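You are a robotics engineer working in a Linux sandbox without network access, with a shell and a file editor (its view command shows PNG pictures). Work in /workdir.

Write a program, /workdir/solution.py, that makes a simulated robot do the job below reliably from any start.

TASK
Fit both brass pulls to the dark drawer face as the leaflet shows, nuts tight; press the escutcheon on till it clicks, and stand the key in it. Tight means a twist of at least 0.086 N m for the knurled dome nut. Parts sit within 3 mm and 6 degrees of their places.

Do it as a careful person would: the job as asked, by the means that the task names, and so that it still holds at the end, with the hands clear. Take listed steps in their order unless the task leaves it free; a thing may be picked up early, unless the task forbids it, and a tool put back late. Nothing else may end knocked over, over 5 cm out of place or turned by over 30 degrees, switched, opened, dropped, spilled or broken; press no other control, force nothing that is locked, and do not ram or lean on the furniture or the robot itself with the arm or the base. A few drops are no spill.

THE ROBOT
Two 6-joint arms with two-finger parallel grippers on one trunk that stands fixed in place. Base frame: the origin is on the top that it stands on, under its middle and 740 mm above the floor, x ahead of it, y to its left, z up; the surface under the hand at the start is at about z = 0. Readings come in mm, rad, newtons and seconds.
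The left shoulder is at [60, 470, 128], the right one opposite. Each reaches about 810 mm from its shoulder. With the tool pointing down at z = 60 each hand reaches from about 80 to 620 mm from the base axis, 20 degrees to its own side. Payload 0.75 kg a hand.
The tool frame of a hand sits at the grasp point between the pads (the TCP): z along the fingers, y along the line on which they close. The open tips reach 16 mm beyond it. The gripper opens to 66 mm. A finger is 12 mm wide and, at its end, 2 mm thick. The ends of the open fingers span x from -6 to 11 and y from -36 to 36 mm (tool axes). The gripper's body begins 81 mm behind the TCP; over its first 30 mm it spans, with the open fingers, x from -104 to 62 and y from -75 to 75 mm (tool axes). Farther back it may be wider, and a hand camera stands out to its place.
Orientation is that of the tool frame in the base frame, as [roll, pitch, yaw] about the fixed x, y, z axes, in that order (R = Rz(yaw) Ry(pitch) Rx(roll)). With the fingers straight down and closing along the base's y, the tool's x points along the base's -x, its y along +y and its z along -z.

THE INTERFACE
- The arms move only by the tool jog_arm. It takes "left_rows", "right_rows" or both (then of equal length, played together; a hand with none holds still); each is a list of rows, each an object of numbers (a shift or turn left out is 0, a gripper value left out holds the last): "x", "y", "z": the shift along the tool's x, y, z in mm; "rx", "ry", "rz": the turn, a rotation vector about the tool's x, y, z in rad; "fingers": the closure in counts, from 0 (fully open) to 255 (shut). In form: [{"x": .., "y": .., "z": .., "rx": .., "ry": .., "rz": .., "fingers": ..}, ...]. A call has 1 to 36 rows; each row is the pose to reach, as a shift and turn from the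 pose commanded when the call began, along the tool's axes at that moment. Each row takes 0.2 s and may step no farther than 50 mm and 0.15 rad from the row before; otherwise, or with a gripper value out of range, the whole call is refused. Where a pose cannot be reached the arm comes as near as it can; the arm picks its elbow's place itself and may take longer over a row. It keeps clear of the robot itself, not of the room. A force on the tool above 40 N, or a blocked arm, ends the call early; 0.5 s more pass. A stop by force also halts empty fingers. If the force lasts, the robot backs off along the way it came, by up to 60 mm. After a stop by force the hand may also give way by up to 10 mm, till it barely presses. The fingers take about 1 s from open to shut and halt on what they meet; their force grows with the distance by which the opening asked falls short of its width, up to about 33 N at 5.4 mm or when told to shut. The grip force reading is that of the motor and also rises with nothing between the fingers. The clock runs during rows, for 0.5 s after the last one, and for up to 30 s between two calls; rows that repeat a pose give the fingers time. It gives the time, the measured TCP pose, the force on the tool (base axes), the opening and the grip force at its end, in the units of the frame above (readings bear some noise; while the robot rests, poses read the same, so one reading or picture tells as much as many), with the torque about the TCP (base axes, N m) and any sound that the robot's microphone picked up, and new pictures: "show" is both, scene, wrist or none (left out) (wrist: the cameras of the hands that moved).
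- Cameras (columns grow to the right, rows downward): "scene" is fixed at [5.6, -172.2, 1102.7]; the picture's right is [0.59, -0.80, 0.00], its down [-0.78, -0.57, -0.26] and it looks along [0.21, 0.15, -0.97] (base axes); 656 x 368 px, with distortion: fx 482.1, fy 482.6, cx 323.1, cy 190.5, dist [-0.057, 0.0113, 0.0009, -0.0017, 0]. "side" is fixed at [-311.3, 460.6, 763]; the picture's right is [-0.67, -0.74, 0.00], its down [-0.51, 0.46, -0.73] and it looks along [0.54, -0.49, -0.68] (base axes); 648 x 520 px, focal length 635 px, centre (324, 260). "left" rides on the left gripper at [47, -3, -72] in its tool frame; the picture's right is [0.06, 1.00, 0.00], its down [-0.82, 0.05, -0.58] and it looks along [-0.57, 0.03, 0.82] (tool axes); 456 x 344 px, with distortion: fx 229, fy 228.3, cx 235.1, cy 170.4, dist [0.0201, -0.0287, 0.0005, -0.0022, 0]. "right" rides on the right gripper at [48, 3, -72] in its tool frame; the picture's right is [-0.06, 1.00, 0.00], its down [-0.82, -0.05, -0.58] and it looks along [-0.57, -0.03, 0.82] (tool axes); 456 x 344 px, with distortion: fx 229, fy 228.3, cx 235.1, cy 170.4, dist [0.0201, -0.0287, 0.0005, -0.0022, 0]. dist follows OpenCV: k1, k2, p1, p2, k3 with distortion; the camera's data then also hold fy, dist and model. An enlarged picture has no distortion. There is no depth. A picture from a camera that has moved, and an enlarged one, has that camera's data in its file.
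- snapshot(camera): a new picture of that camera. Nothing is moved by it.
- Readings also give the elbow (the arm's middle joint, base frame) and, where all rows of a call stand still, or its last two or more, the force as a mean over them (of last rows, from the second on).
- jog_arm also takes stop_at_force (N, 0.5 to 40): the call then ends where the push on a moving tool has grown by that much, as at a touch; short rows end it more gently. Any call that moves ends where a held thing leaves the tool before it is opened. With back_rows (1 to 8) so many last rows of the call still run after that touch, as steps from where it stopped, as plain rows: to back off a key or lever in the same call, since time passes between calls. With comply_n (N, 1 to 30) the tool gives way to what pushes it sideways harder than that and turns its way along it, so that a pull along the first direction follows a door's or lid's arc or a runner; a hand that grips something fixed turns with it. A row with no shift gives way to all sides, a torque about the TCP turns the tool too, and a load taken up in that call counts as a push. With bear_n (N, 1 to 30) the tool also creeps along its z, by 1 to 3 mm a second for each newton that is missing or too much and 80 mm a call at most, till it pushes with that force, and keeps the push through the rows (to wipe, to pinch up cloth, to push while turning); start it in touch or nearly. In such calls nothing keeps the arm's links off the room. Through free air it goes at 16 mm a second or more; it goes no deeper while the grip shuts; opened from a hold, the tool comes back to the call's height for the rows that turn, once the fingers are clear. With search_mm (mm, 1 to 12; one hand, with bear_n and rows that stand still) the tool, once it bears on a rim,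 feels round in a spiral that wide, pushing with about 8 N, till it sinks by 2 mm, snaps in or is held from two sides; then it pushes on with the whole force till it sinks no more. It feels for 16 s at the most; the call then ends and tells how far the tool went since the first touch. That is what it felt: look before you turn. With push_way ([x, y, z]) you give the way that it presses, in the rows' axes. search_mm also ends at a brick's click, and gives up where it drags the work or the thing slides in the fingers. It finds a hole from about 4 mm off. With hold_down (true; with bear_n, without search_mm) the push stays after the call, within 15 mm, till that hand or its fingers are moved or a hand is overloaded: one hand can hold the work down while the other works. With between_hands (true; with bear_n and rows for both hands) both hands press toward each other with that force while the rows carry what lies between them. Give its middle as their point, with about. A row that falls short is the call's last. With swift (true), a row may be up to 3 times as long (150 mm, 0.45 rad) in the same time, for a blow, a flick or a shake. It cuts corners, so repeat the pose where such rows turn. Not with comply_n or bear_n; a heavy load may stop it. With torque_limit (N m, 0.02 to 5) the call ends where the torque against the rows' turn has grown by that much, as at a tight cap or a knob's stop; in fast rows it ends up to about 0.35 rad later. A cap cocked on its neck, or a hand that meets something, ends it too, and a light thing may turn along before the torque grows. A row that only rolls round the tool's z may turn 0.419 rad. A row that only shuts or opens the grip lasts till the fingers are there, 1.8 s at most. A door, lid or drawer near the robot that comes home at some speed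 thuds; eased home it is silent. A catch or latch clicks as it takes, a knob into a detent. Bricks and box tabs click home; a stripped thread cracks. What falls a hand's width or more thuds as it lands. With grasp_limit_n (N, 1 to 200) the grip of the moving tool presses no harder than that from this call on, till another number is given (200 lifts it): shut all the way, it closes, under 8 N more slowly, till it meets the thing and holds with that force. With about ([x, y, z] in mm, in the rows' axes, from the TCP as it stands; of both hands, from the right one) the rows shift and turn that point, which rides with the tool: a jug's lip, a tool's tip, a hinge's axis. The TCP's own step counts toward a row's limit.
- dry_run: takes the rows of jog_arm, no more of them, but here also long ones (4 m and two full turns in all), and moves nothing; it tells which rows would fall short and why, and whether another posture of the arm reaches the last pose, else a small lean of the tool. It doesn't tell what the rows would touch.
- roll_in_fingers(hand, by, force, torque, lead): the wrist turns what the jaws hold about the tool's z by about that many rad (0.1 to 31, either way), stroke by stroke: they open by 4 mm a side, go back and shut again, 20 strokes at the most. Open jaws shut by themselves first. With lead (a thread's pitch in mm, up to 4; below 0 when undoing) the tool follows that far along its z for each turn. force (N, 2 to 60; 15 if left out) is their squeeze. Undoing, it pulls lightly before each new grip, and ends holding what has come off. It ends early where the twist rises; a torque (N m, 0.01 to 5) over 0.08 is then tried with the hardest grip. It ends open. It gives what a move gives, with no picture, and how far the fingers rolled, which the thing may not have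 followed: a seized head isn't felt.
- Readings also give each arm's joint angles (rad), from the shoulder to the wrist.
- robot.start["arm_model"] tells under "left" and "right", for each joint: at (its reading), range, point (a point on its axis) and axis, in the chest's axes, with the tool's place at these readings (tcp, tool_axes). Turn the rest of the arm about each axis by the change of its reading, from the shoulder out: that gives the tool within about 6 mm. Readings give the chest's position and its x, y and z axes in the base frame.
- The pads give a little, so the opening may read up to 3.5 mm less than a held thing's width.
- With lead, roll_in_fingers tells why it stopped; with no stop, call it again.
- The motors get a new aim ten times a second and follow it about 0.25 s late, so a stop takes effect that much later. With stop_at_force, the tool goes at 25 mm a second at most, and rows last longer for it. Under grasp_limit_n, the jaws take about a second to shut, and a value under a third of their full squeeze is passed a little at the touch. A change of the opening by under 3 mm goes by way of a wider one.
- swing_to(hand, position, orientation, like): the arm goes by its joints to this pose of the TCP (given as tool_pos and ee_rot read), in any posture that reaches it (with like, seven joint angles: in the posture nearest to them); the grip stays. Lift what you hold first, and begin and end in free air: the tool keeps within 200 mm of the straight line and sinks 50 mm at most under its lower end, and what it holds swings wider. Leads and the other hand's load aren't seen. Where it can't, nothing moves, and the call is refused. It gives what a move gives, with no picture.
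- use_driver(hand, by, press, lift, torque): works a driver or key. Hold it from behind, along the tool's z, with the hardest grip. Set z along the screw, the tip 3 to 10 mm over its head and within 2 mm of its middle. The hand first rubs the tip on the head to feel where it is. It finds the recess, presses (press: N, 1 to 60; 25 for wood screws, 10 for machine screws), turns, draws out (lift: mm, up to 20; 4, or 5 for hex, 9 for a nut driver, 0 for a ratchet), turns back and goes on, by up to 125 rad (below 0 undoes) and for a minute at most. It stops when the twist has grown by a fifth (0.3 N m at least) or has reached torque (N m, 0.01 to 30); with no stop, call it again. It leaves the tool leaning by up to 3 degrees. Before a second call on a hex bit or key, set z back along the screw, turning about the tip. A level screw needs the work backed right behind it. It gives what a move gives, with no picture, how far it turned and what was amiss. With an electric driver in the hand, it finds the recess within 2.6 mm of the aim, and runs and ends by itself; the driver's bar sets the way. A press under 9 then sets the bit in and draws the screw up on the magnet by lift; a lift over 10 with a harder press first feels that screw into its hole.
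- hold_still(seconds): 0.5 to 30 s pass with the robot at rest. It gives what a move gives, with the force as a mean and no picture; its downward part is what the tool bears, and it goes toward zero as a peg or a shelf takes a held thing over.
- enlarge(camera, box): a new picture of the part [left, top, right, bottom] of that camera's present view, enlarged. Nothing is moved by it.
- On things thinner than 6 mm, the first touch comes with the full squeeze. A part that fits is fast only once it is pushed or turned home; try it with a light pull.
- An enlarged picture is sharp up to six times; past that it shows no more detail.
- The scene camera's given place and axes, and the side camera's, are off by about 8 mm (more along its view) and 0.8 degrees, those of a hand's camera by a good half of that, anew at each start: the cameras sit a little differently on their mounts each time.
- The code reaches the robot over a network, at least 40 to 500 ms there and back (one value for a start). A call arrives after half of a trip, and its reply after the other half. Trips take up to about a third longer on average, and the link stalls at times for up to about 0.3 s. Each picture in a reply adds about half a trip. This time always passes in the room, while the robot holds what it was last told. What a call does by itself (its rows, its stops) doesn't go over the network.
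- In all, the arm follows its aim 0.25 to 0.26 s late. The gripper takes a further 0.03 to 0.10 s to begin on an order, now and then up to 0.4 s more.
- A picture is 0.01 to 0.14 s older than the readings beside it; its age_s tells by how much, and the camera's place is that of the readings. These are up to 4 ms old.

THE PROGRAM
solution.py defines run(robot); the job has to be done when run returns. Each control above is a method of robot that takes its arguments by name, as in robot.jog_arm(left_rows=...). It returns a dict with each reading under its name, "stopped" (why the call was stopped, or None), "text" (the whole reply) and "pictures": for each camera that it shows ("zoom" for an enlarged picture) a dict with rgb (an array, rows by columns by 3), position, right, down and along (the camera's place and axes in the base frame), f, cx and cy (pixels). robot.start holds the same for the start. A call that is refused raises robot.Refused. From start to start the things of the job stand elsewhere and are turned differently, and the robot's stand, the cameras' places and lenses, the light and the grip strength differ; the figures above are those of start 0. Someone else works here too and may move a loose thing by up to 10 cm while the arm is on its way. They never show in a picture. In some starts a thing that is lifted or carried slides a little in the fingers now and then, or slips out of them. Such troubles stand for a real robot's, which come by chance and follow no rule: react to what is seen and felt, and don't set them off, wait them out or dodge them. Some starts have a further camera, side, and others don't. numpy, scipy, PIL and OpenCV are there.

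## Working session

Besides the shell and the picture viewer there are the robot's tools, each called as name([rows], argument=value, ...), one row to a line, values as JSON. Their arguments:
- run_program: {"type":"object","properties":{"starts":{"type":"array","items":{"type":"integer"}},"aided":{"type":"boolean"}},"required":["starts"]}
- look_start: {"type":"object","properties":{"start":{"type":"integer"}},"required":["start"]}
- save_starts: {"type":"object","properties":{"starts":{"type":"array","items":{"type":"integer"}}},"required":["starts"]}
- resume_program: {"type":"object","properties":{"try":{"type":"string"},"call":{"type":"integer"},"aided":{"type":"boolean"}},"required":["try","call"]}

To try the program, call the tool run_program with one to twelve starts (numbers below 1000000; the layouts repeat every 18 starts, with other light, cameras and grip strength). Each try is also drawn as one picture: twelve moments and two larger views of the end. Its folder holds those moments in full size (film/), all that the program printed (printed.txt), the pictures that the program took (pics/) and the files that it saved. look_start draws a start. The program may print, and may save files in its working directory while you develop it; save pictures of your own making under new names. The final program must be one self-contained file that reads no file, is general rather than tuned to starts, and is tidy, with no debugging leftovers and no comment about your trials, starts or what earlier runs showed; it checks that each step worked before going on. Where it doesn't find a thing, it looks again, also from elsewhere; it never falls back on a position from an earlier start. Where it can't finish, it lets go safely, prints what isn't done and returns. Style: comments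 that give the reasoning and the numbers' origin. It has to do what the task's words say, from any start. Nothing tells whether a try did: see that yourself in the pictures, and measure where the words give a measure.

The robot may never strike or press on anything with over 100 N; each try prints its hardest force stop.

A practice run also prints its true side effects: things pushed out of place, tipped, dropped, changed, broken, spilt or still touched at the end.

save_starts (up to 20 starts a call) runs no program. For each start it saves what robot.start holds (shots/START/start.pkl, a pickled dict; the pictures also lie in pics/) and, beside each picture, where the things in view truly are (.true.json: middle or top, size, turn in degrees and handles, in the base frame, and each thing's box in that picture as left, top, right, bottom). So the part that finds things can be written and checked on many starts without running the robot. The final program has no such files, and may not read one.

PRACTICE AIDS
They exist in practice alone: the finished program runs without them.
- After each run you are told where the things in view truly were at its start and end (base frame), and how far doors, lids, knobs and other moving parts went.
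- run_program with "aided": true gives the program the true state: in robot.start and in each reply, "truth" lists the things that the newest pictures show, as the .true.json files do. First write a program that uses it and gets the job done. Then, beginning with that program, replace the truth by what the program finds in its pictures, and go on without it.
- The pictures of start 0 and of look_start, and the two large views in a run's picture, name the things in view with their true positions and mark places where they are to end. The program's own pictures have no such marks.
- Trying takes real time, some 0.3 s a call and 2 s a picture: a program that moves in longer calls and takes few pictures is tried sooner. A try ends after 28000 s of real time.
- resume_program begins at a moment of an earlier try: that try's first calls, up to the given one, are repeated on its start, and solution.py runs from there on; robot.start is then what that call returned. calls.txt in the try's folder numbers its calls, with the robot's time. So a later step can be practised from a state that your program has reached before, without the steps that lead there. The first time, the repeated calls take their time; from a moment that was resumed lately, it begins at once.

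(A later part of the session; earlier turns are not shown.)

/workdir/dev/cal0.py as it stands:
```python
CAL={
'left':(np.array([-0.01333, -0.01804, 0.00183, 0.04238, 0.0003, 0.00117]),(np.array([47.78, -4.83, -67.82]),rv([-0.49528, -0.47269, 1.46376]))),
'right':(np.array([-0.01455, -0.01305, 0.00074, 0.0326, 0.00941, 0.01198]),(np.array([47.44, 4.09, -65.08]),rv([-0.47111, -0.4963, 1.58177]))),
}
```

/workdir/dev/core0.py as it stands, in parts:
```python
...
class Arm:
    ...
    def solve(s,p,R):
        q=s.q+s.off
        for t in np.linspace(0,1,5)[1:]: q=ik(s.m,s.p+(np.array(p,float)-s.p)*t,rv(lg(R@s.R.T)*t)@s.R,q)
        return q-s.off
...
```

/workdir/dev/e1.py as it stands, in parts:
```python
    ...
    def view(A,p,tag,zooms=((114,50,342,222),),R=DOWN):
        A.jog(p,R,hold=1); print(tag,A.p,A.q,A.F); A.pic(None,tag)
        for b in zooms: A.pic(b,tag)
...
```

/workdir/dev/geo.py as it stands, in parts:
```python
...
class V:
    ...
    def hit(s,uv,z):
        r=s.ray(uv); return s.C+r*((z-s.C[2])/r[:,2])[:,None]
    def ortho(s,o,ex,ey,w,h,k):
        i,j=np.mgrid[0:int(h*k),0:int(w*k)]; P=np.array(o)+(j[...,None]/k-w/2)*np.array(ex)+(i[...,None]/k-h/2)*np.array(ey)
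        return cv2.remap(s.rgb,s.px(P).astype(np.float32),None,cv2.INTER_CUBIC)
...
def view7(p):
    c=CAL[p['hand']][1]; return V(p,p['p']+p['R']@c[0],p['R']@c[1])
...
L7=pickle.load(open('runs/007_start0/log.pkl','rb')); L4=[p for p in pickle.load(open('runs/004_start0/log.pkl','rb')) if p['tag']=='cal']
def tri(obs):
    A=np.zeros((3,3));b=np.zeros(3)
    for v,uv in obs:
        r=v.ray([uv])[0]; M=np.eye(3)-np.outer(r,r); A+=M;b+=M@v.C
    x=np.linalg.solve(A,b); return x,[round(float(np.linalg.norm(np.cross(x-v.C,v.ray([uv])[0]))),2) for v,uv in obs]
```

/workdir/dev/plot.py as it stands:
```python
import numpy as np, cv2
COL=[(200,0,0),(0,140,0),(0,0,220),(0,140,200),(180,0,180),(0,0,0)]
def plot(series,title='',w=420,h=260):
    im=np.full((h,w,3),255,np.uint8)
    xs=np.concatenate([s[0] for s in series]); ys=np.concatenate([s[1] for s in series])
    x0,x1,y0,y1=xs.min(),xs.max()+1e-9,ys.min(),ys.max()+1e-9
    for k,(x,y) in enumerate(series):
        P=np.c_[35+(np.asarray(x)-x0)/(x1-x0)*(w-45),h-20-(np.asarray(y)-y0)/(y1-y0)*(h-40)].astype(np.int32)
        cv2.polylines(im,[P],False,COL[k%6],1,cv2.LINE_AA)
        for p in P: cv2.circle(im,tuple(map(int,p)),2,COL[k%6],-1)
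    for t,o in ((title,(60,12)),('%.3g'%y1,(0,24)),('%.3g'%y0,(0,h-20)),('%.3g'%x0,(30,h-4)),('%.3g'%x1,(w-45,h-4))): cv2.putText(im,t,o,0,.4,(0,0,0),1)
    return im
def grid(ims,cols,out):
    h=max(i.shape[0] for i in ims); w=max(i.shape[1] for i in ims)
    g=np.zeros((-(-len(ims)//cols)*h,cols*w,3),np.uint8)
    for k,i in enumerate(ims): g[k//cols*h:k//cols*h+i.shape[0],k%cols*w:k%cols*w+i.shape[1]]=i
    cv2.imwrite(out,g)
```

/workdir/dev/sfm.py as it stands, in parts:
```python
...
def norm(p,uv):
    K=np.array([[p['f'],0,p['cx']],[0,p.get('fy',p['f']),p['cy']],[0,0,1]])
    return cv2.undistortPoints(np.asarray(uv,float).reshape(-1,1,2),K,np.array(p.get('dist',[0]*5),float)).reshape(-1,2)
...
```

View /workdir/v/a.png

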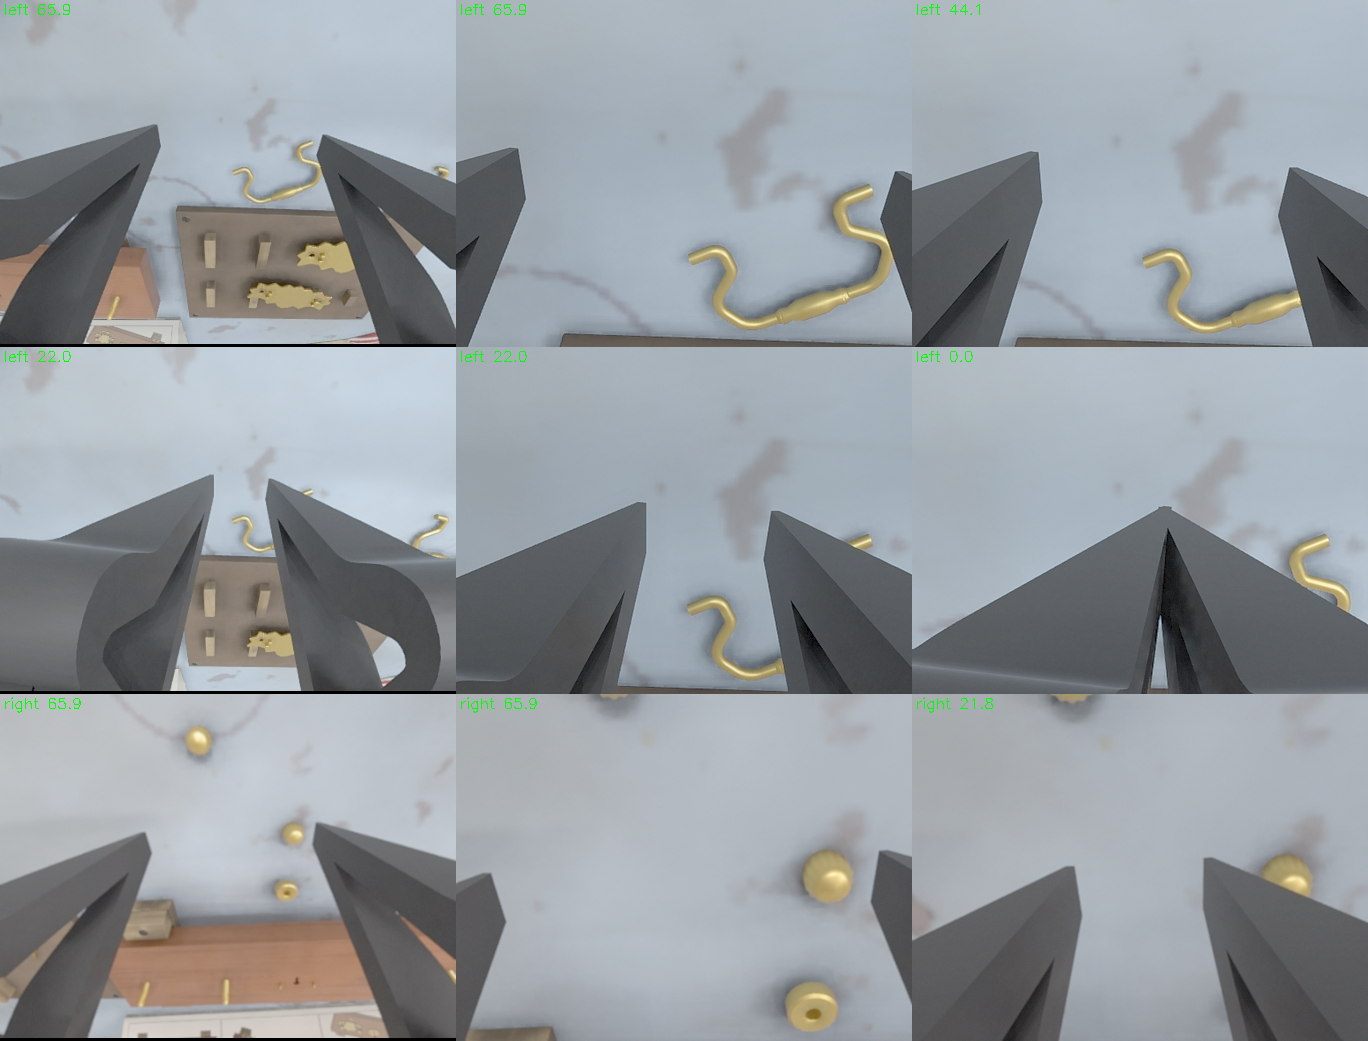

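```bash
cd /workdir; mkdir -p src; cat > src/10_math.py <<'EOF'
import cv2
import numpy as np
from scipy.spatial.transform import Rotation

X_AXIS, Y_AXIS, UP = np.eye(3)
DOWN = np.diag([-1.0, 1.0, -1.0])       # fingers down, camera on the robot's side


class Trouble(Exception):
    """A step did not work out; the text says how."""


# ---------------------------------------------------------------- geometry

def unit(v):
    v = np.asarray(v, float)
    return v / np.maximum(np.linalg.norm(v, axis=-1, keepdims=True), 1e-12)


def length(v):
    return float(np.linalg.norm(v))


def turn(vector):
    """The rotation matrix of a rotation vector."""
    return cv2.Rodrigues(np.array(vector, float))[0]


def turn_of(matrix):
    """The rotation vector of a rotation matrix."""
    return Rotation.from_matrix(matrix).as_rotvec()


def wrap(angle):
    return (angle + np.pi) % (2 * np.pi) - np.pi


def angle_between(a, b):
    return float(np.arctan2(length(np.cross(a, b)), np.dot(a, b)))


def angle_about(axis, a, b):
    """The turn about axis that takes a's direction to b's."""
    return float(np.arctan2(np.dot(axis, np.cross(a, b)),
                            np.dot(a, b) - np.dot(a, axis) * np.dot(b, axis)))


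def aligning(a, b):
    """The smallest rotation that takes direction a to direction b."""
    return turn(unit(np.cross(a, b)) * angle_between(a, b))


def orthonormal(matrix):
    u, _, v = np.linalg.svd(matrix)
    return u @ v


class Pose:
    """A rigid placement: axes R (as columns) and origin p."""

    def __init__(self, R=None, p=(0, 0, 0)):
        self.R = np.eye(3) if R is None else np.array(R, float)
        self.p = np.array(p, float)

    def __matmul__(self, other):
        return Pose(self.R @ other.R, self.R @ other.p + self.p)

    def __call__(self, points):
        return np.asarray(points, float) @ self.R.T + self.p

    def inverse(self):
        return Pose(self.R.T, -self.R.T @ self.p)

    def moved(self, shift=(0, 0, 0), rotation=(0, 0, 0)):
        """Shifted, and turned about its own origin, along the outer axes."""
        return Pose(turn(rotation) @ self.R, self.p + shift)

    def raised(self, height):
        return self.moved(UP * height)

    @property
    def yaw(self):
        return float(np.arctan2(self.R[1, 0], self.R[0, 0]))

    @property
    def tilt(self):
        return angle_between(self.R[:, 2], UP)


def level(x, y, z, yaw=0.0):
    return Pose(turn(UP * yaw), (x, y, z))


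def robust_fit(misfit, start, spread, scales, centre=None):
    """Gauss-Newton fit that gives stray measurements little say (Cauchy weights).

    misfit(x) gives one number per measurement; spread is how far each unknown is
    expected to lie from centre; scales lists, round by round, the misfit that
    still counts as good. Returns the unknowns and the last misfits."""
    x = np.array(start, float)
    spread = np.asarray(spread, float)
    centre = x.copy() if centre is None else centre
    for scale in scales:
        r = misfit(x)
        steps = np.minimum(spread * 0.01, 0.05)
        slope = np.array([(misfit(x + step * e) - r) / step
                          for step, e in zip(steps, np.eye(len(x)))]).T
        # Neighbouring outline points share their errors; ten count as one.
        weight = 0.1 / (scale ** 2 + r ** 2)
        normal = slope.T @ (slope * weight[:, None]) + np.diag(spread ** -2)
        x -= np.linalg.solve(normal, slope.T @ (weight * r) + (x - centre) / spread ** 2)
    return x, misfit(x)
EOF
cat > src/20_view.py <<'EOF'


# ---------------------------------------------------------------- pictures

class View:
    """One picture: its lens, its colours sorted by material, and where it was taken."""

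    def __init__(self, picture, camera, balance=(1, 1, 1)):
        self.camera = camera
        self.rgb = picture["rgb"].astype(np.float32) * np.float32(balance)
        self.size = np.array(self.rgb.shape[1::-1])
        # The given centre counts from the picture's corner, pixels from their middles.
        self.lens = np.array([[picture["f"], 0, picture["cx"] - 0.5],
                              [0, picture.get("fy", picture["f"]), picture["cy"] - 0.5],
                              [0, 0, 1]])
        self.dist = np.array(picture.get("dist", np.zeros(5)), float)
        self.hidden = np.zeros(self.rgb.shape[:2], bool)      # behind the fingers
        self.joints = self.tool = None
        r, g, b = cv2.split(cv2.GaussianBlur(self.rgb, (0, 0), 0.8))
        top = np.maximum(np.maximum(r, g), b)
        # Yellowness reads about 0.4 on brass, 0.22 on bare wood, 0.18 on the drawer
        # face. Highlights on brass wash out, but nothing else is both so bright and warm.
        self.yellow = (np.minimum(r, g) - b) / (top + 15)
        self.brass = (self.yellow > 0.3) | ((g > 205) & (self.yellow > 0.06))
        # Red over green reads about 0.38 on the drawer face, 0.17 on brass and trays.
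        self.red = ((r - g) / (top + 15) > 0.28) & (g - b > 0.08 * r) & (r > 40)
        self.brown = (r - b > 0.17 * (r + 15)) & ~self.red & ~self.brass
        self.grey = np.abs(r - b) < 0.1 * (top + 30)
        self.light = (r + g + b) / 3

    def pixels(self, points, camera=None):
        """Where points appear; those behind the camera come out far off the picture."""
        camera = camera or self.camera
        local = (np.asarray(points, float) - camera.p) @ camera.R
        depth = np.maximum(local[..., 2], 1e-3)
        x, y = local[..., 0] / depth, local[..., 1] / depth
        k1, k2, p1, p2 = self.dist[:4]
        rr = np.minimum(x * x + y * y, 2.0)       # the lens model ends at the corners
        gain = 1 + k1 * rr + k2 * rr * rr
        u = x * gain + 2 * p1 * x * y + p2 * (rr + 2 * x * x)
        v = y * gain + p1 * (rr + 2 * y * y) + 2 * p2 * x * y
        found = np.stack([u, v], -1) * self.lens[[0, 1], [0, 1]] + self.lens[:2, 2]
        return np.where(local[..., 2:] > 5, np.clip(found, -1e4, 1e4), -1e4)

    def local_rays(self, pixels):
        """Unit rays through pixels, in the camera's axes."""
        if len(pixels) == 0:
            return np.zeros((0, 3))
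        flat = cv2.undistortPoints(np.asarray(pixels, float).reshape(-1, 1, 2),
                                   self.lens, self.dist).reshape(-1, 2)
        return unit(np.c_[flat, np.ones(len(flat))])

    def rays(self, pixels):
        return self.local_rays(pixels) @ self.camera.R.T

    def ground(self, pixels, height):
        """Where the rays through pixels come down to that height."""
        rays = self.rays(pixels)
        reach = (height - self.camera.p[2]) / np.minimum(rays[:, 2], -1e-3)
        return self.camera.p + rays * reach[:, None]

    def sample(self, image, pixels):
        """The image's values at pixels, and whether each is in plain view."""
        pixels = np.asarray(pixels)
        column, row = np.moveaxis(np.clip(np.rint(pixels), 0, self.size - 1).astype(int), -1, 0)
        inside = ((pixels > 1) & (pixels < self.size - 2)).all(-1)
        return image[row, column], inside & ~self.hidden[row, column]

    def outline(self, mask, image=None, reach=3):
        """The mask's edge in plain view, to a fraction of a pixel, with outward normals.

        Colour is blurred over two pixels, so each point is moved along its normal
        to where the colour changes fastest from the inside's to the outside's."""
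        image = self.rgb if image is None else image
        mask = mask.astype(np.uint8)
        loops = [c[:, 0] for c in cv2.findContours(mask, cv2.RETR_LIST, cv2.CHAIN_APPROX_NONE)[0]
                 if len(c) >= 12]
        if not loops:
            return np.zeros((0, 2)), np.zeros((0, 2))
        points = np.concatenate(loops)[:30000]
        soft = cv2.GaussianBlur(mask.astype(np.float32), (0, 0), 1.5)
        down, right = np.gradient(soft)
        normals = -unit(np.c_[right[points[:, 1], points[:, 0]], down[points[:, 1], points[:, 0]]])
        steps = np.arange(-reach - 0.5, reach + 1.01, 0.5)
        lines = (points[:, None] + steps[:, None] * normals[:, None]).astype(np.float32)
        profile = cv2.remap(image, lines, None, cv2.INTER_LINEAR).reshape(len(points), len(steps), -1)
        change = unit(profile[:, -2:].mean(1) - profile[:, :2].mean(1))
        slope = np.einsum("nkc,nc->nk", profile[:, 2:] - profile[:, :-2], change)
        peak = np.clip(slope.argmax(1), 1, slope.shape[1] - 2)
        near = np.abs(np.arange(slope.shape[1]) - peak[:, None]) <= 3
        weight = np.maximum(slope - 0.4 * slope.max(1, keepdims=True), 0) * near
        shift = (weight * steps[1:-1]).sum(1) / np.maximum(weight.sum(1), 1e-6)
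        keep = self.sample(mask, lines[:, -1])[1] & self.sample(mask, points)[1] & (slope.max(1) > 3)
        return (points + shift[:, None] * normals)[keep], normals[keep]


def thinned(items, most):
    """At most so many of the items, evenly spread."""
    return items[np.linspace(0, len(items) - 1, min(most, len(items))).astype(int)]


def line_distance(points, corners):
    """Distance of plane points from a chain of corners; positive on the chain's left."""
    start, along = corners[:-1], np.diff(corners, axis=0)
    offset = points[:, None] - start
    part = np.clip((offset * along).sum(-1) / np.maximum((along ** 2).sum(-1), 1e-12), 0, 1)
    gap = np.linalg.norm(offset - part[..., None] * along, axis=-1)
    side = along[:, 0] * offset[..., 1] - along[:, 1] * offset[..., 0]
    nearest = np.arange(len(points)), gap.argmin(1)
    return gap[nearest] * np.sign(side[nearest])
EOF
cat > dev/lib.py <<'EOF'
import sys,glob,pickle,warnings; sys.path.insert(0,'/workdir/dev')
for _f in sorted(glob.glob('/workdir/src/*.py')): exec(compile(open(_f).read(),_f,'exec'))
from plot import plot,grid
np.set_printoptions(precision=2,suppress=True,linewidth=170)
def show(v,pts=(),lines=(),txt='',k=1):
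    im=np.clip(v.rgb,0,255).astype(np.uint8)[:,:,::-1].copy()
    im[v.hidden]=im[v.hidden]//2+np.uint8([40,0,0])
    if k!=1: im=cv2.resize(im,None,fx=k,fy=k,interpolation=cv2.INTER_CUBIC)
    C=[(0,255,0),(255,0,255),(255,255,0),(0,0,255)]
    for n,P in enumerate(pts):
        for p in np.asarray(P).reshape(-1,2): cv2.circle(im,tuple(np.int32((p*k+(k-1)/2)*16).tolist()),10,C[n%4],-1,cv2.LINE_AA,4)
    for P in lines: cv2.polylines(im,[np.int32((np.asarray(P)*k+(k-1)/2)*16)],False,(0,0,255),1,cv2.LINE_AA,4)
    cv2.putText(im,txt,(3,14),0,.45,(0,255,0),1); return im
EOF
cat > dev/g3.py <<'EOF'
exec(open('dev/geo.py').read()); exec(open('dev/lib.py').read())
F=[p for p in L7 if p['tag']=='fing' and p['gap']>5]
def chain(g,gap,s):
    a,b,dl,t,s1,s2,s3,t2=g; y=gap/2+dl; H=30
    return np.array([[b-s1*H,y,16-H],[b,y,16],[a,y,16],[a,y+t,16],[a+s2*H,y+t2+s3*H,16-H]])*[1,s,1]
g0=np.array([5,-5,0,1.3,0.1,.5,.4,1.3])
D=[]
for p in F:
    c=CAL[p['hand']][1]; v=View(p,Pose(c[1],c[0])); m=(v.light<85)&v.grey
    m=cv2.morphologyEx(m.astype(np.uint8),cv2.MORPH_OPEN,np.ones((3,3)))
    pts,n=v.outline(m)
    for s in (-1,1):
        ch=v.pixels(chain(g0,p['gap'],s)); d=line_distance(pts,ch); tip=ch[2]
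        k=(np.abs(d)<12*p['f']/229)&(np.linalg.norm(pts-tip,axis=1)<55*p['f']/229)&(v.sample(v.light,pts+4*n)[0]>100)&((pts[:,0]-v.pixels([0,0,16])[0])*s>0)
        D.append((p,v,s,pts[k]))
def mount(x,h):
    c=CAL[h][1]; o=8 if h=='left' else 14; return Pose(c[1],c[0]).moved(x[o:o+3],x[o+3:o+6])
def mis(x):
    return np.concatenate([line_distance(pts,v.pixels(chain(x[:8],p['gap'],s),mount(x,p['hand'])))*s*229/p['f'] for p,v,s,pts in D])
x,r=robust_fit(mis,np.r_[g0,np.zeros(12)],[3,3,2,1,.3,.01,.3,1]+[.3,.3,5,.002,.002,.02]*2,[8,6,4,3,2,1,1,.5,.5,.3,.3,.2,.2,.2,.2])
np.set_printoptions(precision=3); print(x[:8],x[8:14],x[14:],np.median(np.abs(r)))
for p,v,s,pts in D: print(p['hand'][0],p['gap'],round(p['f']),s,np.median(line_distance(pts,v.pixels(chain(x[:8],p['gap'],s),mount(x,p['hand'])))*s*229/p['f']).round(2),end='; ')
ims=[show(D[i][1],[D[i][3],D[i+1][3]],[D[i][1].pixels(chain(x[:8],D[i][0]['gap'],s),mount(x,D[i][0]['hand'])) for s in(-1,1)]) for i in (0,6,10,16,22,30)]
grid(ims,3,'v/a.png')
EOF
python3 dev/g3.py
```

```text
[ 5.464 -3.208  0.631  3.867  0.145  0.372  0.204  1.829] [ 0.109  0.028 -1.503  0.003 -0.001 -0.012] [-0.117 -0.256 -1.705 -0.    -0.005 -0.009] 0.6065616309594348
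l 65.9 229 -1 0.07; l 65.9 229 1 -0.05; l 65.9 524 -1 -0.1; l 65.9 524 1 -0.03; l 44.1 229 -1 0.18; l 44.1 229 1 0.3; l 44.1 524 -1 0.02; l 44.1 524 1 -0.01; l 22.0 229 -1 0.38; l 22.0 229 1 1.41; l 22.0 524 -1 0.31; l 22.0 524 1 1.06; l 9.8 229 -1 0.51; l 9.8 229 1 1.2; l 9.8 524 -1 -0.26; l 9.8 524 1 0.65; r 65.9 229 -1 0.41; r 65.9 229 1 0.21; r 65.9 524 -1 0.13; r 65.9 524 1 -0.03; r 44.3 229 -1 0.09; r 44.3 229 1 -0.21; r 44.3 524 -1 -0.2; r 44.3 524 1 -0.35; r 21.8 229 -1 0.51; r 21.8 229 1 -0.01; r 21.8 524 -1 0.28; r 21.8 524 1 -0.39; r 9.9 229 -1 0.49; r 9.9 229 1 -0.33; r 9.9 524 -1 0.24; r 9.9 524 1 -0.48; 
```

View /workdir/v/a.png

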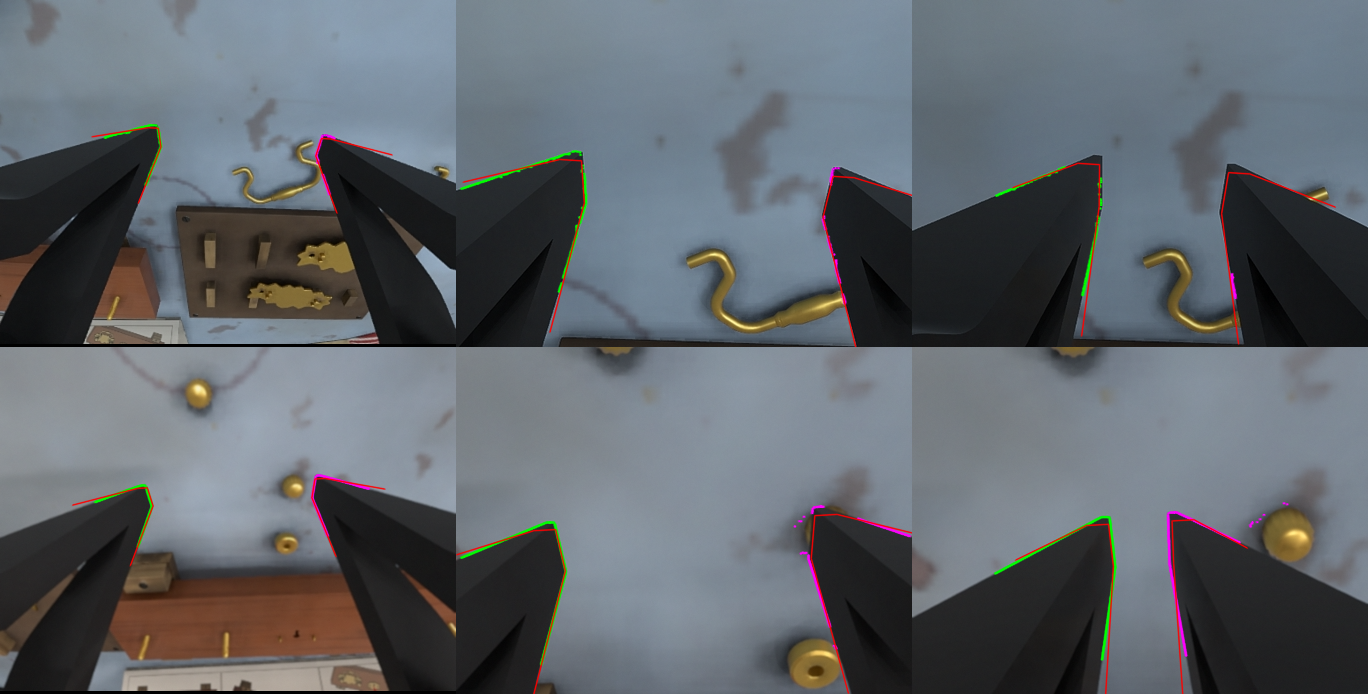

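```bash
cd /workdir; python3 - <<'EOF'
s=open('dev/g3.py').read()
s=s.replace("[[b-s1*H,y,16-H],[b,y,16],[a,y,16],[a,y+t,16],[a+s2*H,y+t2+s3*H,16-H]]","[[b-s1*H,y+t2*H,16-H],[b,y,16],[a,y,16],[a,y+t,16],[a+s2*H,y+t+s3*H,16-H]]")
s=s.replace("g0=np.array([5,-5,0,1.3,0.1,.5,.4,1.3])","g0=np.array([6,-3.5,0.5,1.3,0.1,.3,.3,.05])").replace("(v.light<85)&v.grey","(v.light<72)&v.grey").replace("[0]>100)","[0]>75)")
s=s.replace("[3,3,2,1,.3,.01,.3,1]","[3,3,2,.5,.3,.3,.3,.2]").replace("[8,6,4,3,2,1,1,.5,.5,.3,.3,.2,.2,.2,.2]","[8,6,4,3,2,1,1,1,1,1,.5,.5,.5,.5,.3,.3,.2,.2,.2,.2]")
open('dev/g3.py','w').write(s)
EOF
python3 dev/g3.py
```

```text
[ 8.217 -1.787  0.033  1.505  0.355  0.187  0.47   0.096] [ 0.271 -0.295 -0.049 -0.001  0.    -0.012] [-0.193 -0.078  0.039 -0.001  0.    -0.006] 0.13426204148689677
l 65.9 229 -1 0.06; l 65.9 229 1 0.17; l 65.9 524 -1 -0.02; l 65.9 524 1 0.01; l 44.1 229 -1 0.02; l 44.1 229 1 0.08; l 44.1 524 -1 -0.07; l 44.1 524 1 -0.23; l 22.0 229 -1 0.03; l 22.0 229 1 0.61; l 22.0 524 -1 -0.08; l 22.0 524 1 -0.13; l 9.8 229 -1 0.18; l 9.8 229 1 0.38; l 9.8 524 -1 0.06; l 9.8 524 1 0.16; r 65.9 229 -1 0.15; r 65.9 229 1 0.1; r 65.9 524 -1 0.03; r 65.9 524 1 -0.05; r 44.3 229 -1 -0.11; r 44.3 229 1 -0.31; r 44.3 524 -1 -0.36; r 44.3 524 1 -0.55; r 21.8 229 -1 0.26; r 21.8 229 1 0.16; r 21.8 524 -1 0.03; r 21.8 524 1 -0.06; r 9.9 229 -1 0.27; r 9.9 229 1 0.11; r 9.9 524 -1 0.07; r 9.9 524 1 -0.13; 
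```

View /workdir/v/a.png

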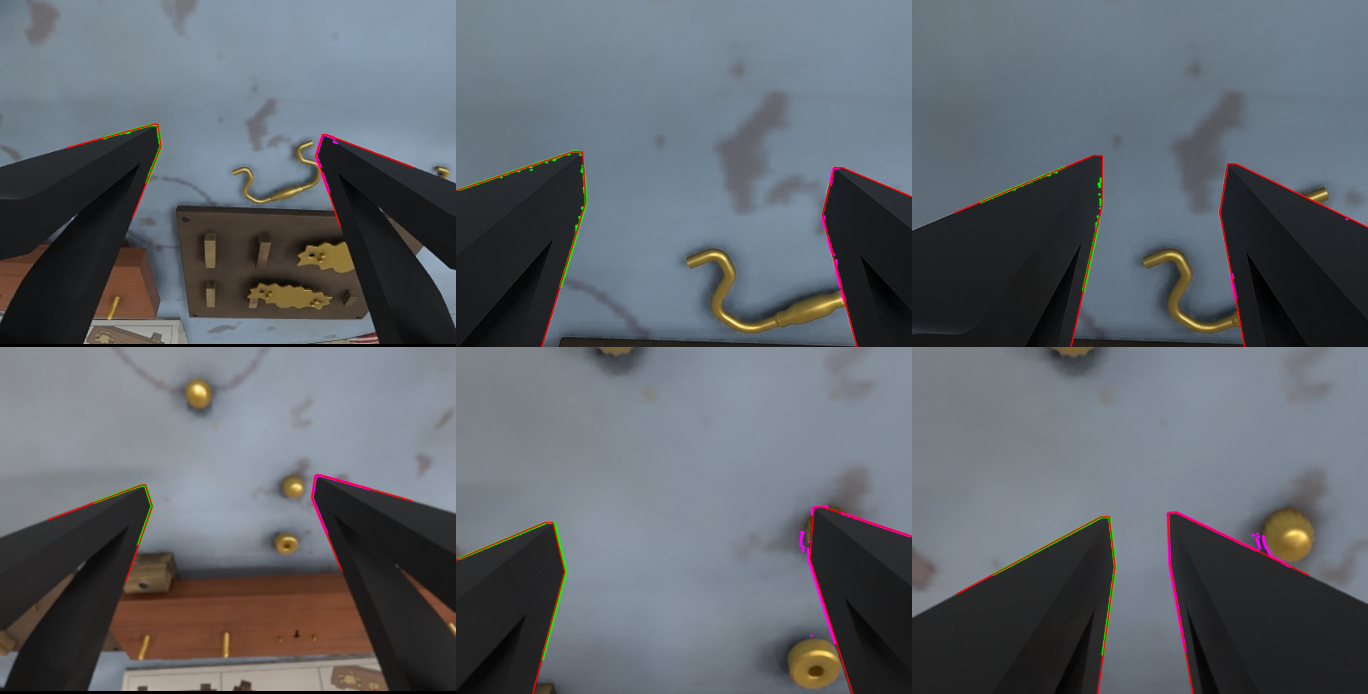

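```bash
cd /workdir
cat > dev/g4.py <<'EOF'
exec(open('dev/geo.py').read()); exec(open('dev/lib.py').read())
def W7(i):
    a=view7(L7[i]); return View(L7[i],Pose(a.R,a.C))
# flat parts: rectify the outline on the top plane
def flat(i,h0,h1,z,D):
    v=W7(i); P=v.ground([h0,h1],z); k=D/length(P[1]-P[0]); z=v.camera.p[2]+(z-v.camera.p[2])*k; P=v.ground([h0,h1],z)
    ex=unit(P[0]-P[1]); ey=np.cross(UP,ex); c=P.mean(0)
    return view7(L7[i]),c,ex,ey,z
ims=[]
def rect(i,h0,h1,z,D,w,h,k):
    a,c,ex,ey,z=flat(i,h0,h1,z,D); print(z,c,ex)
    im=a.ortho(c,ex,-ey,w,h,k)[:,:,::-1].copy()
    for x in range(-60,61,5):
        j=int((x+w/2)*k); 
        for y in range(-40,41,5): cv2.circle(im,(j,int((h/2-y)*k)),1,(0,255,0) if x%10 or y%10 else (255,255,255),-1)
        if x%10==0: cv2.putText(im,str(x),(j-8,12),0,.4,(0,255,0))
    for y in range(-40,41,10): cv2.putText(im,str(y),(2,int((h/2-y)*k)+4),0,.4,(0,255,0))
    return im
a=rect(1,(72,162),(357,183),24,76,110,60,12)
b=rect(63,(243,282),(235,62),14.4,32,52,46,14)
v=view7(L7[9]); P=v.hit([(500-456,512-347),(772-456,370-347)],6); print(P,np.linalg.norm(P[0]-P[1]))
c=rect(9,(772-456,370-347),(500-456,512-347),6,np.linalg.norm(P[0]-P[1]),80,100,7)
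g=np.zeros((720+700,1320,3),np.uint8); g[:720]=a; g[720:720+b.shape[0],:b.shape[1]]=b; g[720:,750:750+560]=c
cv2.imwrite('v/a.png',g)
EOF
python3 dev/g4.py
```

```text
24.129658901359647 [263.5  270.17  24.13] [-0.01 -1.    0.  ]
14.6314259092442 [ 287.06 -383.97   14.63] [0.38 0.92 0.  ]
[[182.11 152.     6.  ]
 [151.25 209.89   6.  ]] 65.60144735330927
6.0 [166.68 180.94   6.  ] [-0.47  0.88  0.  ]
```

View /workdir/v/a.png

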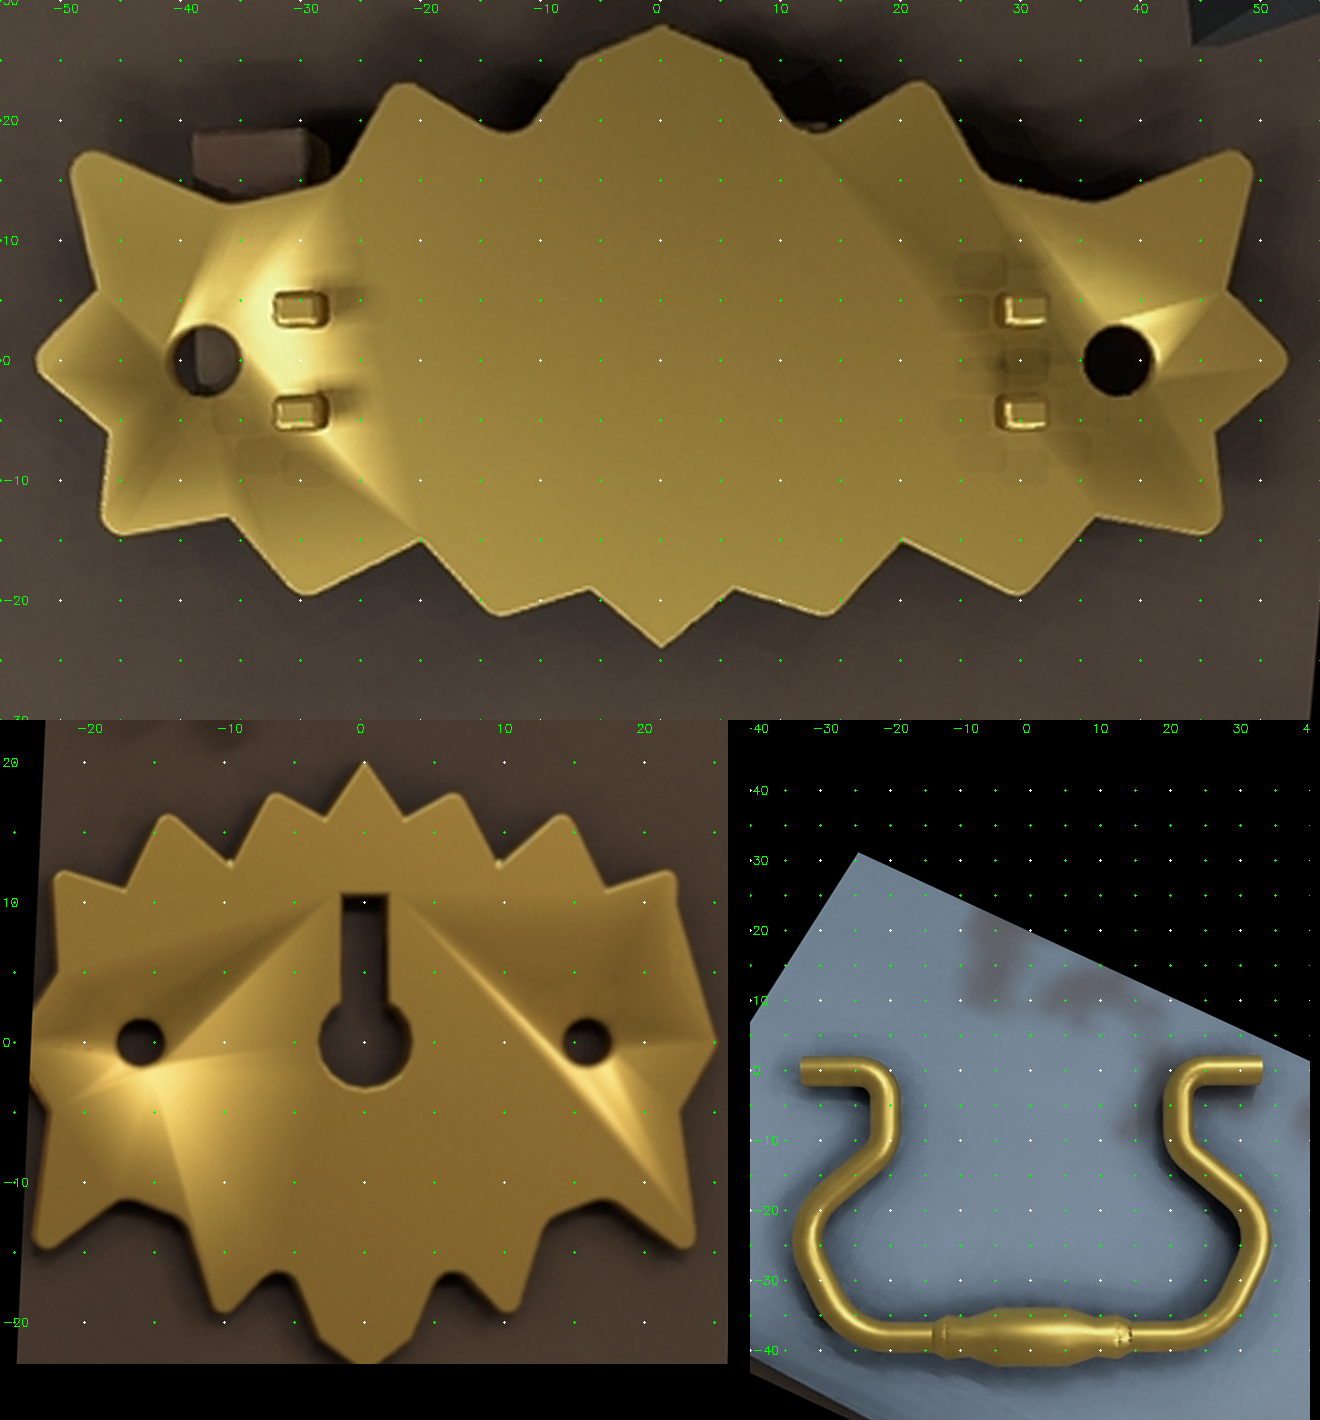

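```bash
cd /workdir; cat > src/30_shapes.py <<'EOF'


# ---------------------------------------------------------------- shapes
# Every shape tells, for rays from one origin (in its own axes), by how many mm they
# miss it; rays that hit it give a negative number. On its outline that is zero.

def mirrored(half):
    half = np.array(half, float)
    return np.r_[half, half[::-1] * (-1, 1)]


def ring(x, y, radius, count=24):
    angles = np.arange(count) * 2 * np.pi / count
    return np.c_[x + radius * np.cos(angles), y + radius * np.sin(angles)]


def rectangle(x0, x1, y0, y1):
    return np.array([(x0, y0), (x1, y0), (x1, y1), (x0, y1)], float)


class Figure:
    """Signed distance from a plane figure with holes, tabulated on a fine grid."""

    def __init__(self, corners, holes=(), cell=0.1, margin=6):
        self.cell = cell
        self.low = corners.min(0) - margin
        self.last = np.ceil((corners.max(0) + margin - self.low) / cell)
        grid = np.zeros(self.last[::-1].astype(int) + 1, np.uint8)
        for loop, value in [(corners, 1)] + [(hole, 0) for hole in holes]:
            cv2.fillPoly(grid, [np.int32(np.rint((loop - self.low) / cell * 16))], value, shift=4)
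        outside, inside = (cv2.distanceTransform(g, cv2.DIST_L2, cv2.DIST_MASK_PRECISE)
                           for g in (1 - grid, grid))
        self.table = cv2.GaussianBlur((outside - inside + grid) * np.float32(cell), (0, 0), 1)

    def __call__(self, x, y):
        u, v = (x - self.low[0]) / self.cell, (y - self.low[1]) / self.cell
        cu, cv = np.clip(u, 0, self.last[0] - 1.001), np.clip(v, 0, self.last[1] - 1.001)
        i, j = cv.astype(int), cu.astype(int)
        a, b, t = cv - i, cu - j, self.table
        return ((1 - a) * ((1 - b) * t[i, j] + b * t[i, j + 1])
                + a * ((1 - b) * t[i + 1, j] + b * t[i + 1, j + 1])
                + np.hypot(u - cu, v - cv) * self.cell)


def crossing(origin, rays, heights):
    """x and y of rays where they pass the given heights."""
    steep = np.where(np.abs(rays[:, 2]) < 1e-3, 1e-3, rays[:, 2])
    reach = (np.asarray(heights) - origin[2]) / steep[:, None]
    return origin[0] + reach * rays[:, :1], origin[1] + reach * rays[:, 1:2]


class Sheet:
    """A flat part; its underside is at z = 0."""

    def __init__(self, corners, holes, thickness):
        self.figure = Figure(corners, holes)
        self.heights = np.linspace(0, thickness, 3)
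        x, y = (g.ravel() for g in np.mgrid[-60:61:3.0, -60:61:3.0])
        flat = np.r_[corners, np.c_[x, y][self.figure(x, y) < 0]]
        self.cloud = np.concatenate([np.c_[flat, np.full(len(flat), z)] for z in (0, thickness)])

    def miss(self, origin, rays):
        return self.figure(*crossing(origin, rays, self.heights)).min(1)


class Lathe:
    """A round part about z, from its profile of (radius, height), taken as solid."""

    def __init__(self, profile):
        profile = np.array(profile, float)
        self.figure = Figure(mirrored(profile), cell=0.05)
        self.middle = UP * (profile[0, 1] + profile[-1, 1]) / 2
        self.cloud = np.concatenate([np.c_[ring(0, 0, r, 16), np.full(16, z)] for r, z in profile])
        self.reach = np.linalg.norm(self.cloud - self.middle, axis=1).max()

    def miss(self, origin, rays):
        along = rays @ (self.middle - origin)
        for span in (self.reach, self.reach / 8):       # coarse, then fine
            along = along[:, None] + np.linspace(-span, span, 17)
            points = origin + along[..., None] * rays[:, None]
            gap = self.figure(np.hypot(points[..., 0], points[..., 1]), points[..., 2])
            along = along[np.arange(len(rays)), gap.argmin(1)]
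        return gap.min(1)


class Wire:
    """A part of round section, from chains of (x, y, z, radius): a row of spheres."""

    def __init__(self, *chains):
        beads = []
        for chain in map(np.array, chains):
            run = np.r_[0, np.cumsum(np.linalg.norm(np.diff(chain[:, :3], axis=0), axis=1))]
            places = np.linspace(0, run[-1], int(run[-1] / 0.7) + 2)
            beads.append(np.array([np.interp(places, run, column) for column in chain.T]).T)
        beads = np.concatenate(beads)
        self.centres, self.radii = beads[:, :3], beads[:, 3]
        self.cloud = np.concatenate([self.centres[::2] + self.radii[::2, None] * way
                                     for way in np.r_[np.eye(3), -np.eye(3)]])

    def miss(self, origin, rays):
        offset = self.centres - origin
        across = np.maximum((offset ** 2).sum(1) - (rays @ offset.T) ** 2, 0)
        return (np.sqrt(across) - self.radii).min(1)


def miss_of(shape, pose, camera, local_rays):
    """By how much a camera's rays miss the shape at that pose."""
    seen = pose.inverse() @ camera
    return shape.miss(seen.p, local_rays @ seen.R.T)
EOF
cat > dev/g5.py <<'EOF'
exec(open('dev/geo.py').read()); exec(open('dev/lib.py').read())
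def W7(i):
    a=view7(L7[i]); return View(L7[i],Pose(a.R,a.C))
ims=[]
def lathe(ids,prof,g0,p0,sp):
    VV=[W7(i) for i in ids]; O=[thinned(v.outline(cv2.morphologyEx(v.brass.astype(np.uint8),cv2.MORPH_CLOSE,np.ones((5,5))),reach=4)[0],300) for v in VV]
    n=len(g0)
    def mis(x):
        P=mirrored(prof(x[:n])); out=[]
        for k,(v,o) in enumerate(zip(VV,O)):
            c=x[n:n+3]+x[n+3+3*k:n+6+3*k]; r=v.rays(o); og=v.camera.p-c
            t=(r@(UP*6-og))[:,None]+np.linspace(-12,12,61); pts=og+t[...,None]*r[:,None]
            d=line_distance(np.c_[np.hypot(pts[...,0],pts[...,1]).ravel(),pts[...,2].ravel()],np.array(prof(x[:n]))).reshape(t.shape)
            out.append((-d).min(1))
        return np.concatenate(out)
    x,r=robust_fit(mis,np.r_[g0,p0,np.zeros(3*len(ids))],list(sp)+[3,3,1]+[.3]*3*len(ids),[2,1,1,.5,.3,.2,.1,.1,.1,.07,.07])
    print(x[:n],x[n:n+3],x[n+3:],np.median(np.abs(r)))
    for k,(v,o) in enumerate(zip(VV,O)):
        c=x[n:n+3]+x[n+3+3*k:n+6+3*k]
        ims.append(show(v,[o],[v.pixels(np.c_[ring(0,0,r,48),np.full(48,z)]+c) for r,z in prof(x[:n])[1:-1]]))
lathe([42,44,46],lambda g:[(0,0),(g[0],0),(g[0],g[1]),(g[2],g[1]),(g[2],g[3]-g[4]),(g[2]-g[4],g[3]),(0,g[3])],[5,4.5,9,12.5,1],[232,-111,3],[2,2,1,.5,1])
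lathe([45,47],lambda g:[(0,0),(g[0],0),(g[0],g[1]),(g[2],g[1]+1),(g[3],11),(g[4],12.8),(g[5],13.7),(0,14)],[7.5,8,7,6,4.2,2],[181,-108,3],[1,2,1,1,1,1])
# key
VV=[W7(i) for i in (65,67,69,71)]; O=[]
for v in VV:
    r,g,b=cv2.split(cv2.GaussianBlur(v.rgb,(0,0),1)); m=((r-b)<.17*(r+15))&((r-b)>-.1*r)
    O.append(v.outline(m)[0]); ims.append(show(v,[O[-1]]))
grid(ims,3,'v/a.png')
v=lambda i:view7(L7[i])
print('key top',tri([(v(65),(677-456,186)),(v(67),(1137-912,272)),(v(69),(248,617-347)),(v(71),(673-456,620-347))]))
print('block corners',tri([(v(65),(603-456,68)),(v(67),(1050-912,35))]),tri([(v(65),(759-456,224)),(v(67),(1214-912,163))]))
EOF
python3 dev/g5.py
```

```text
[ 3.54  5.58  8.9  12.91  0.83] [ 233.   -110.18    3.95] [ 0.11 -0.05  0.18  0.15 -0.11 -0.28 -0.36  0.15  0.19] 0.056293381089794245
[7.16 6.25 6.78 5.89 4.18 1.77] [ 182.27 -107.54    4.15] [ 0.08 -0.08 -0.06 -0.18  0.06  0.16] 0.06848534272229148
key top (array([ 360.25, -457.15,   74.08]), [0.11, 0.27, 0.63, 0.32])
block corners (array([ 343.82, -471.07,   31.3 ]), [0.08, 0.08]) (array([ 377.17, -439.71,   31.23]), [0.1, 0.1])
```

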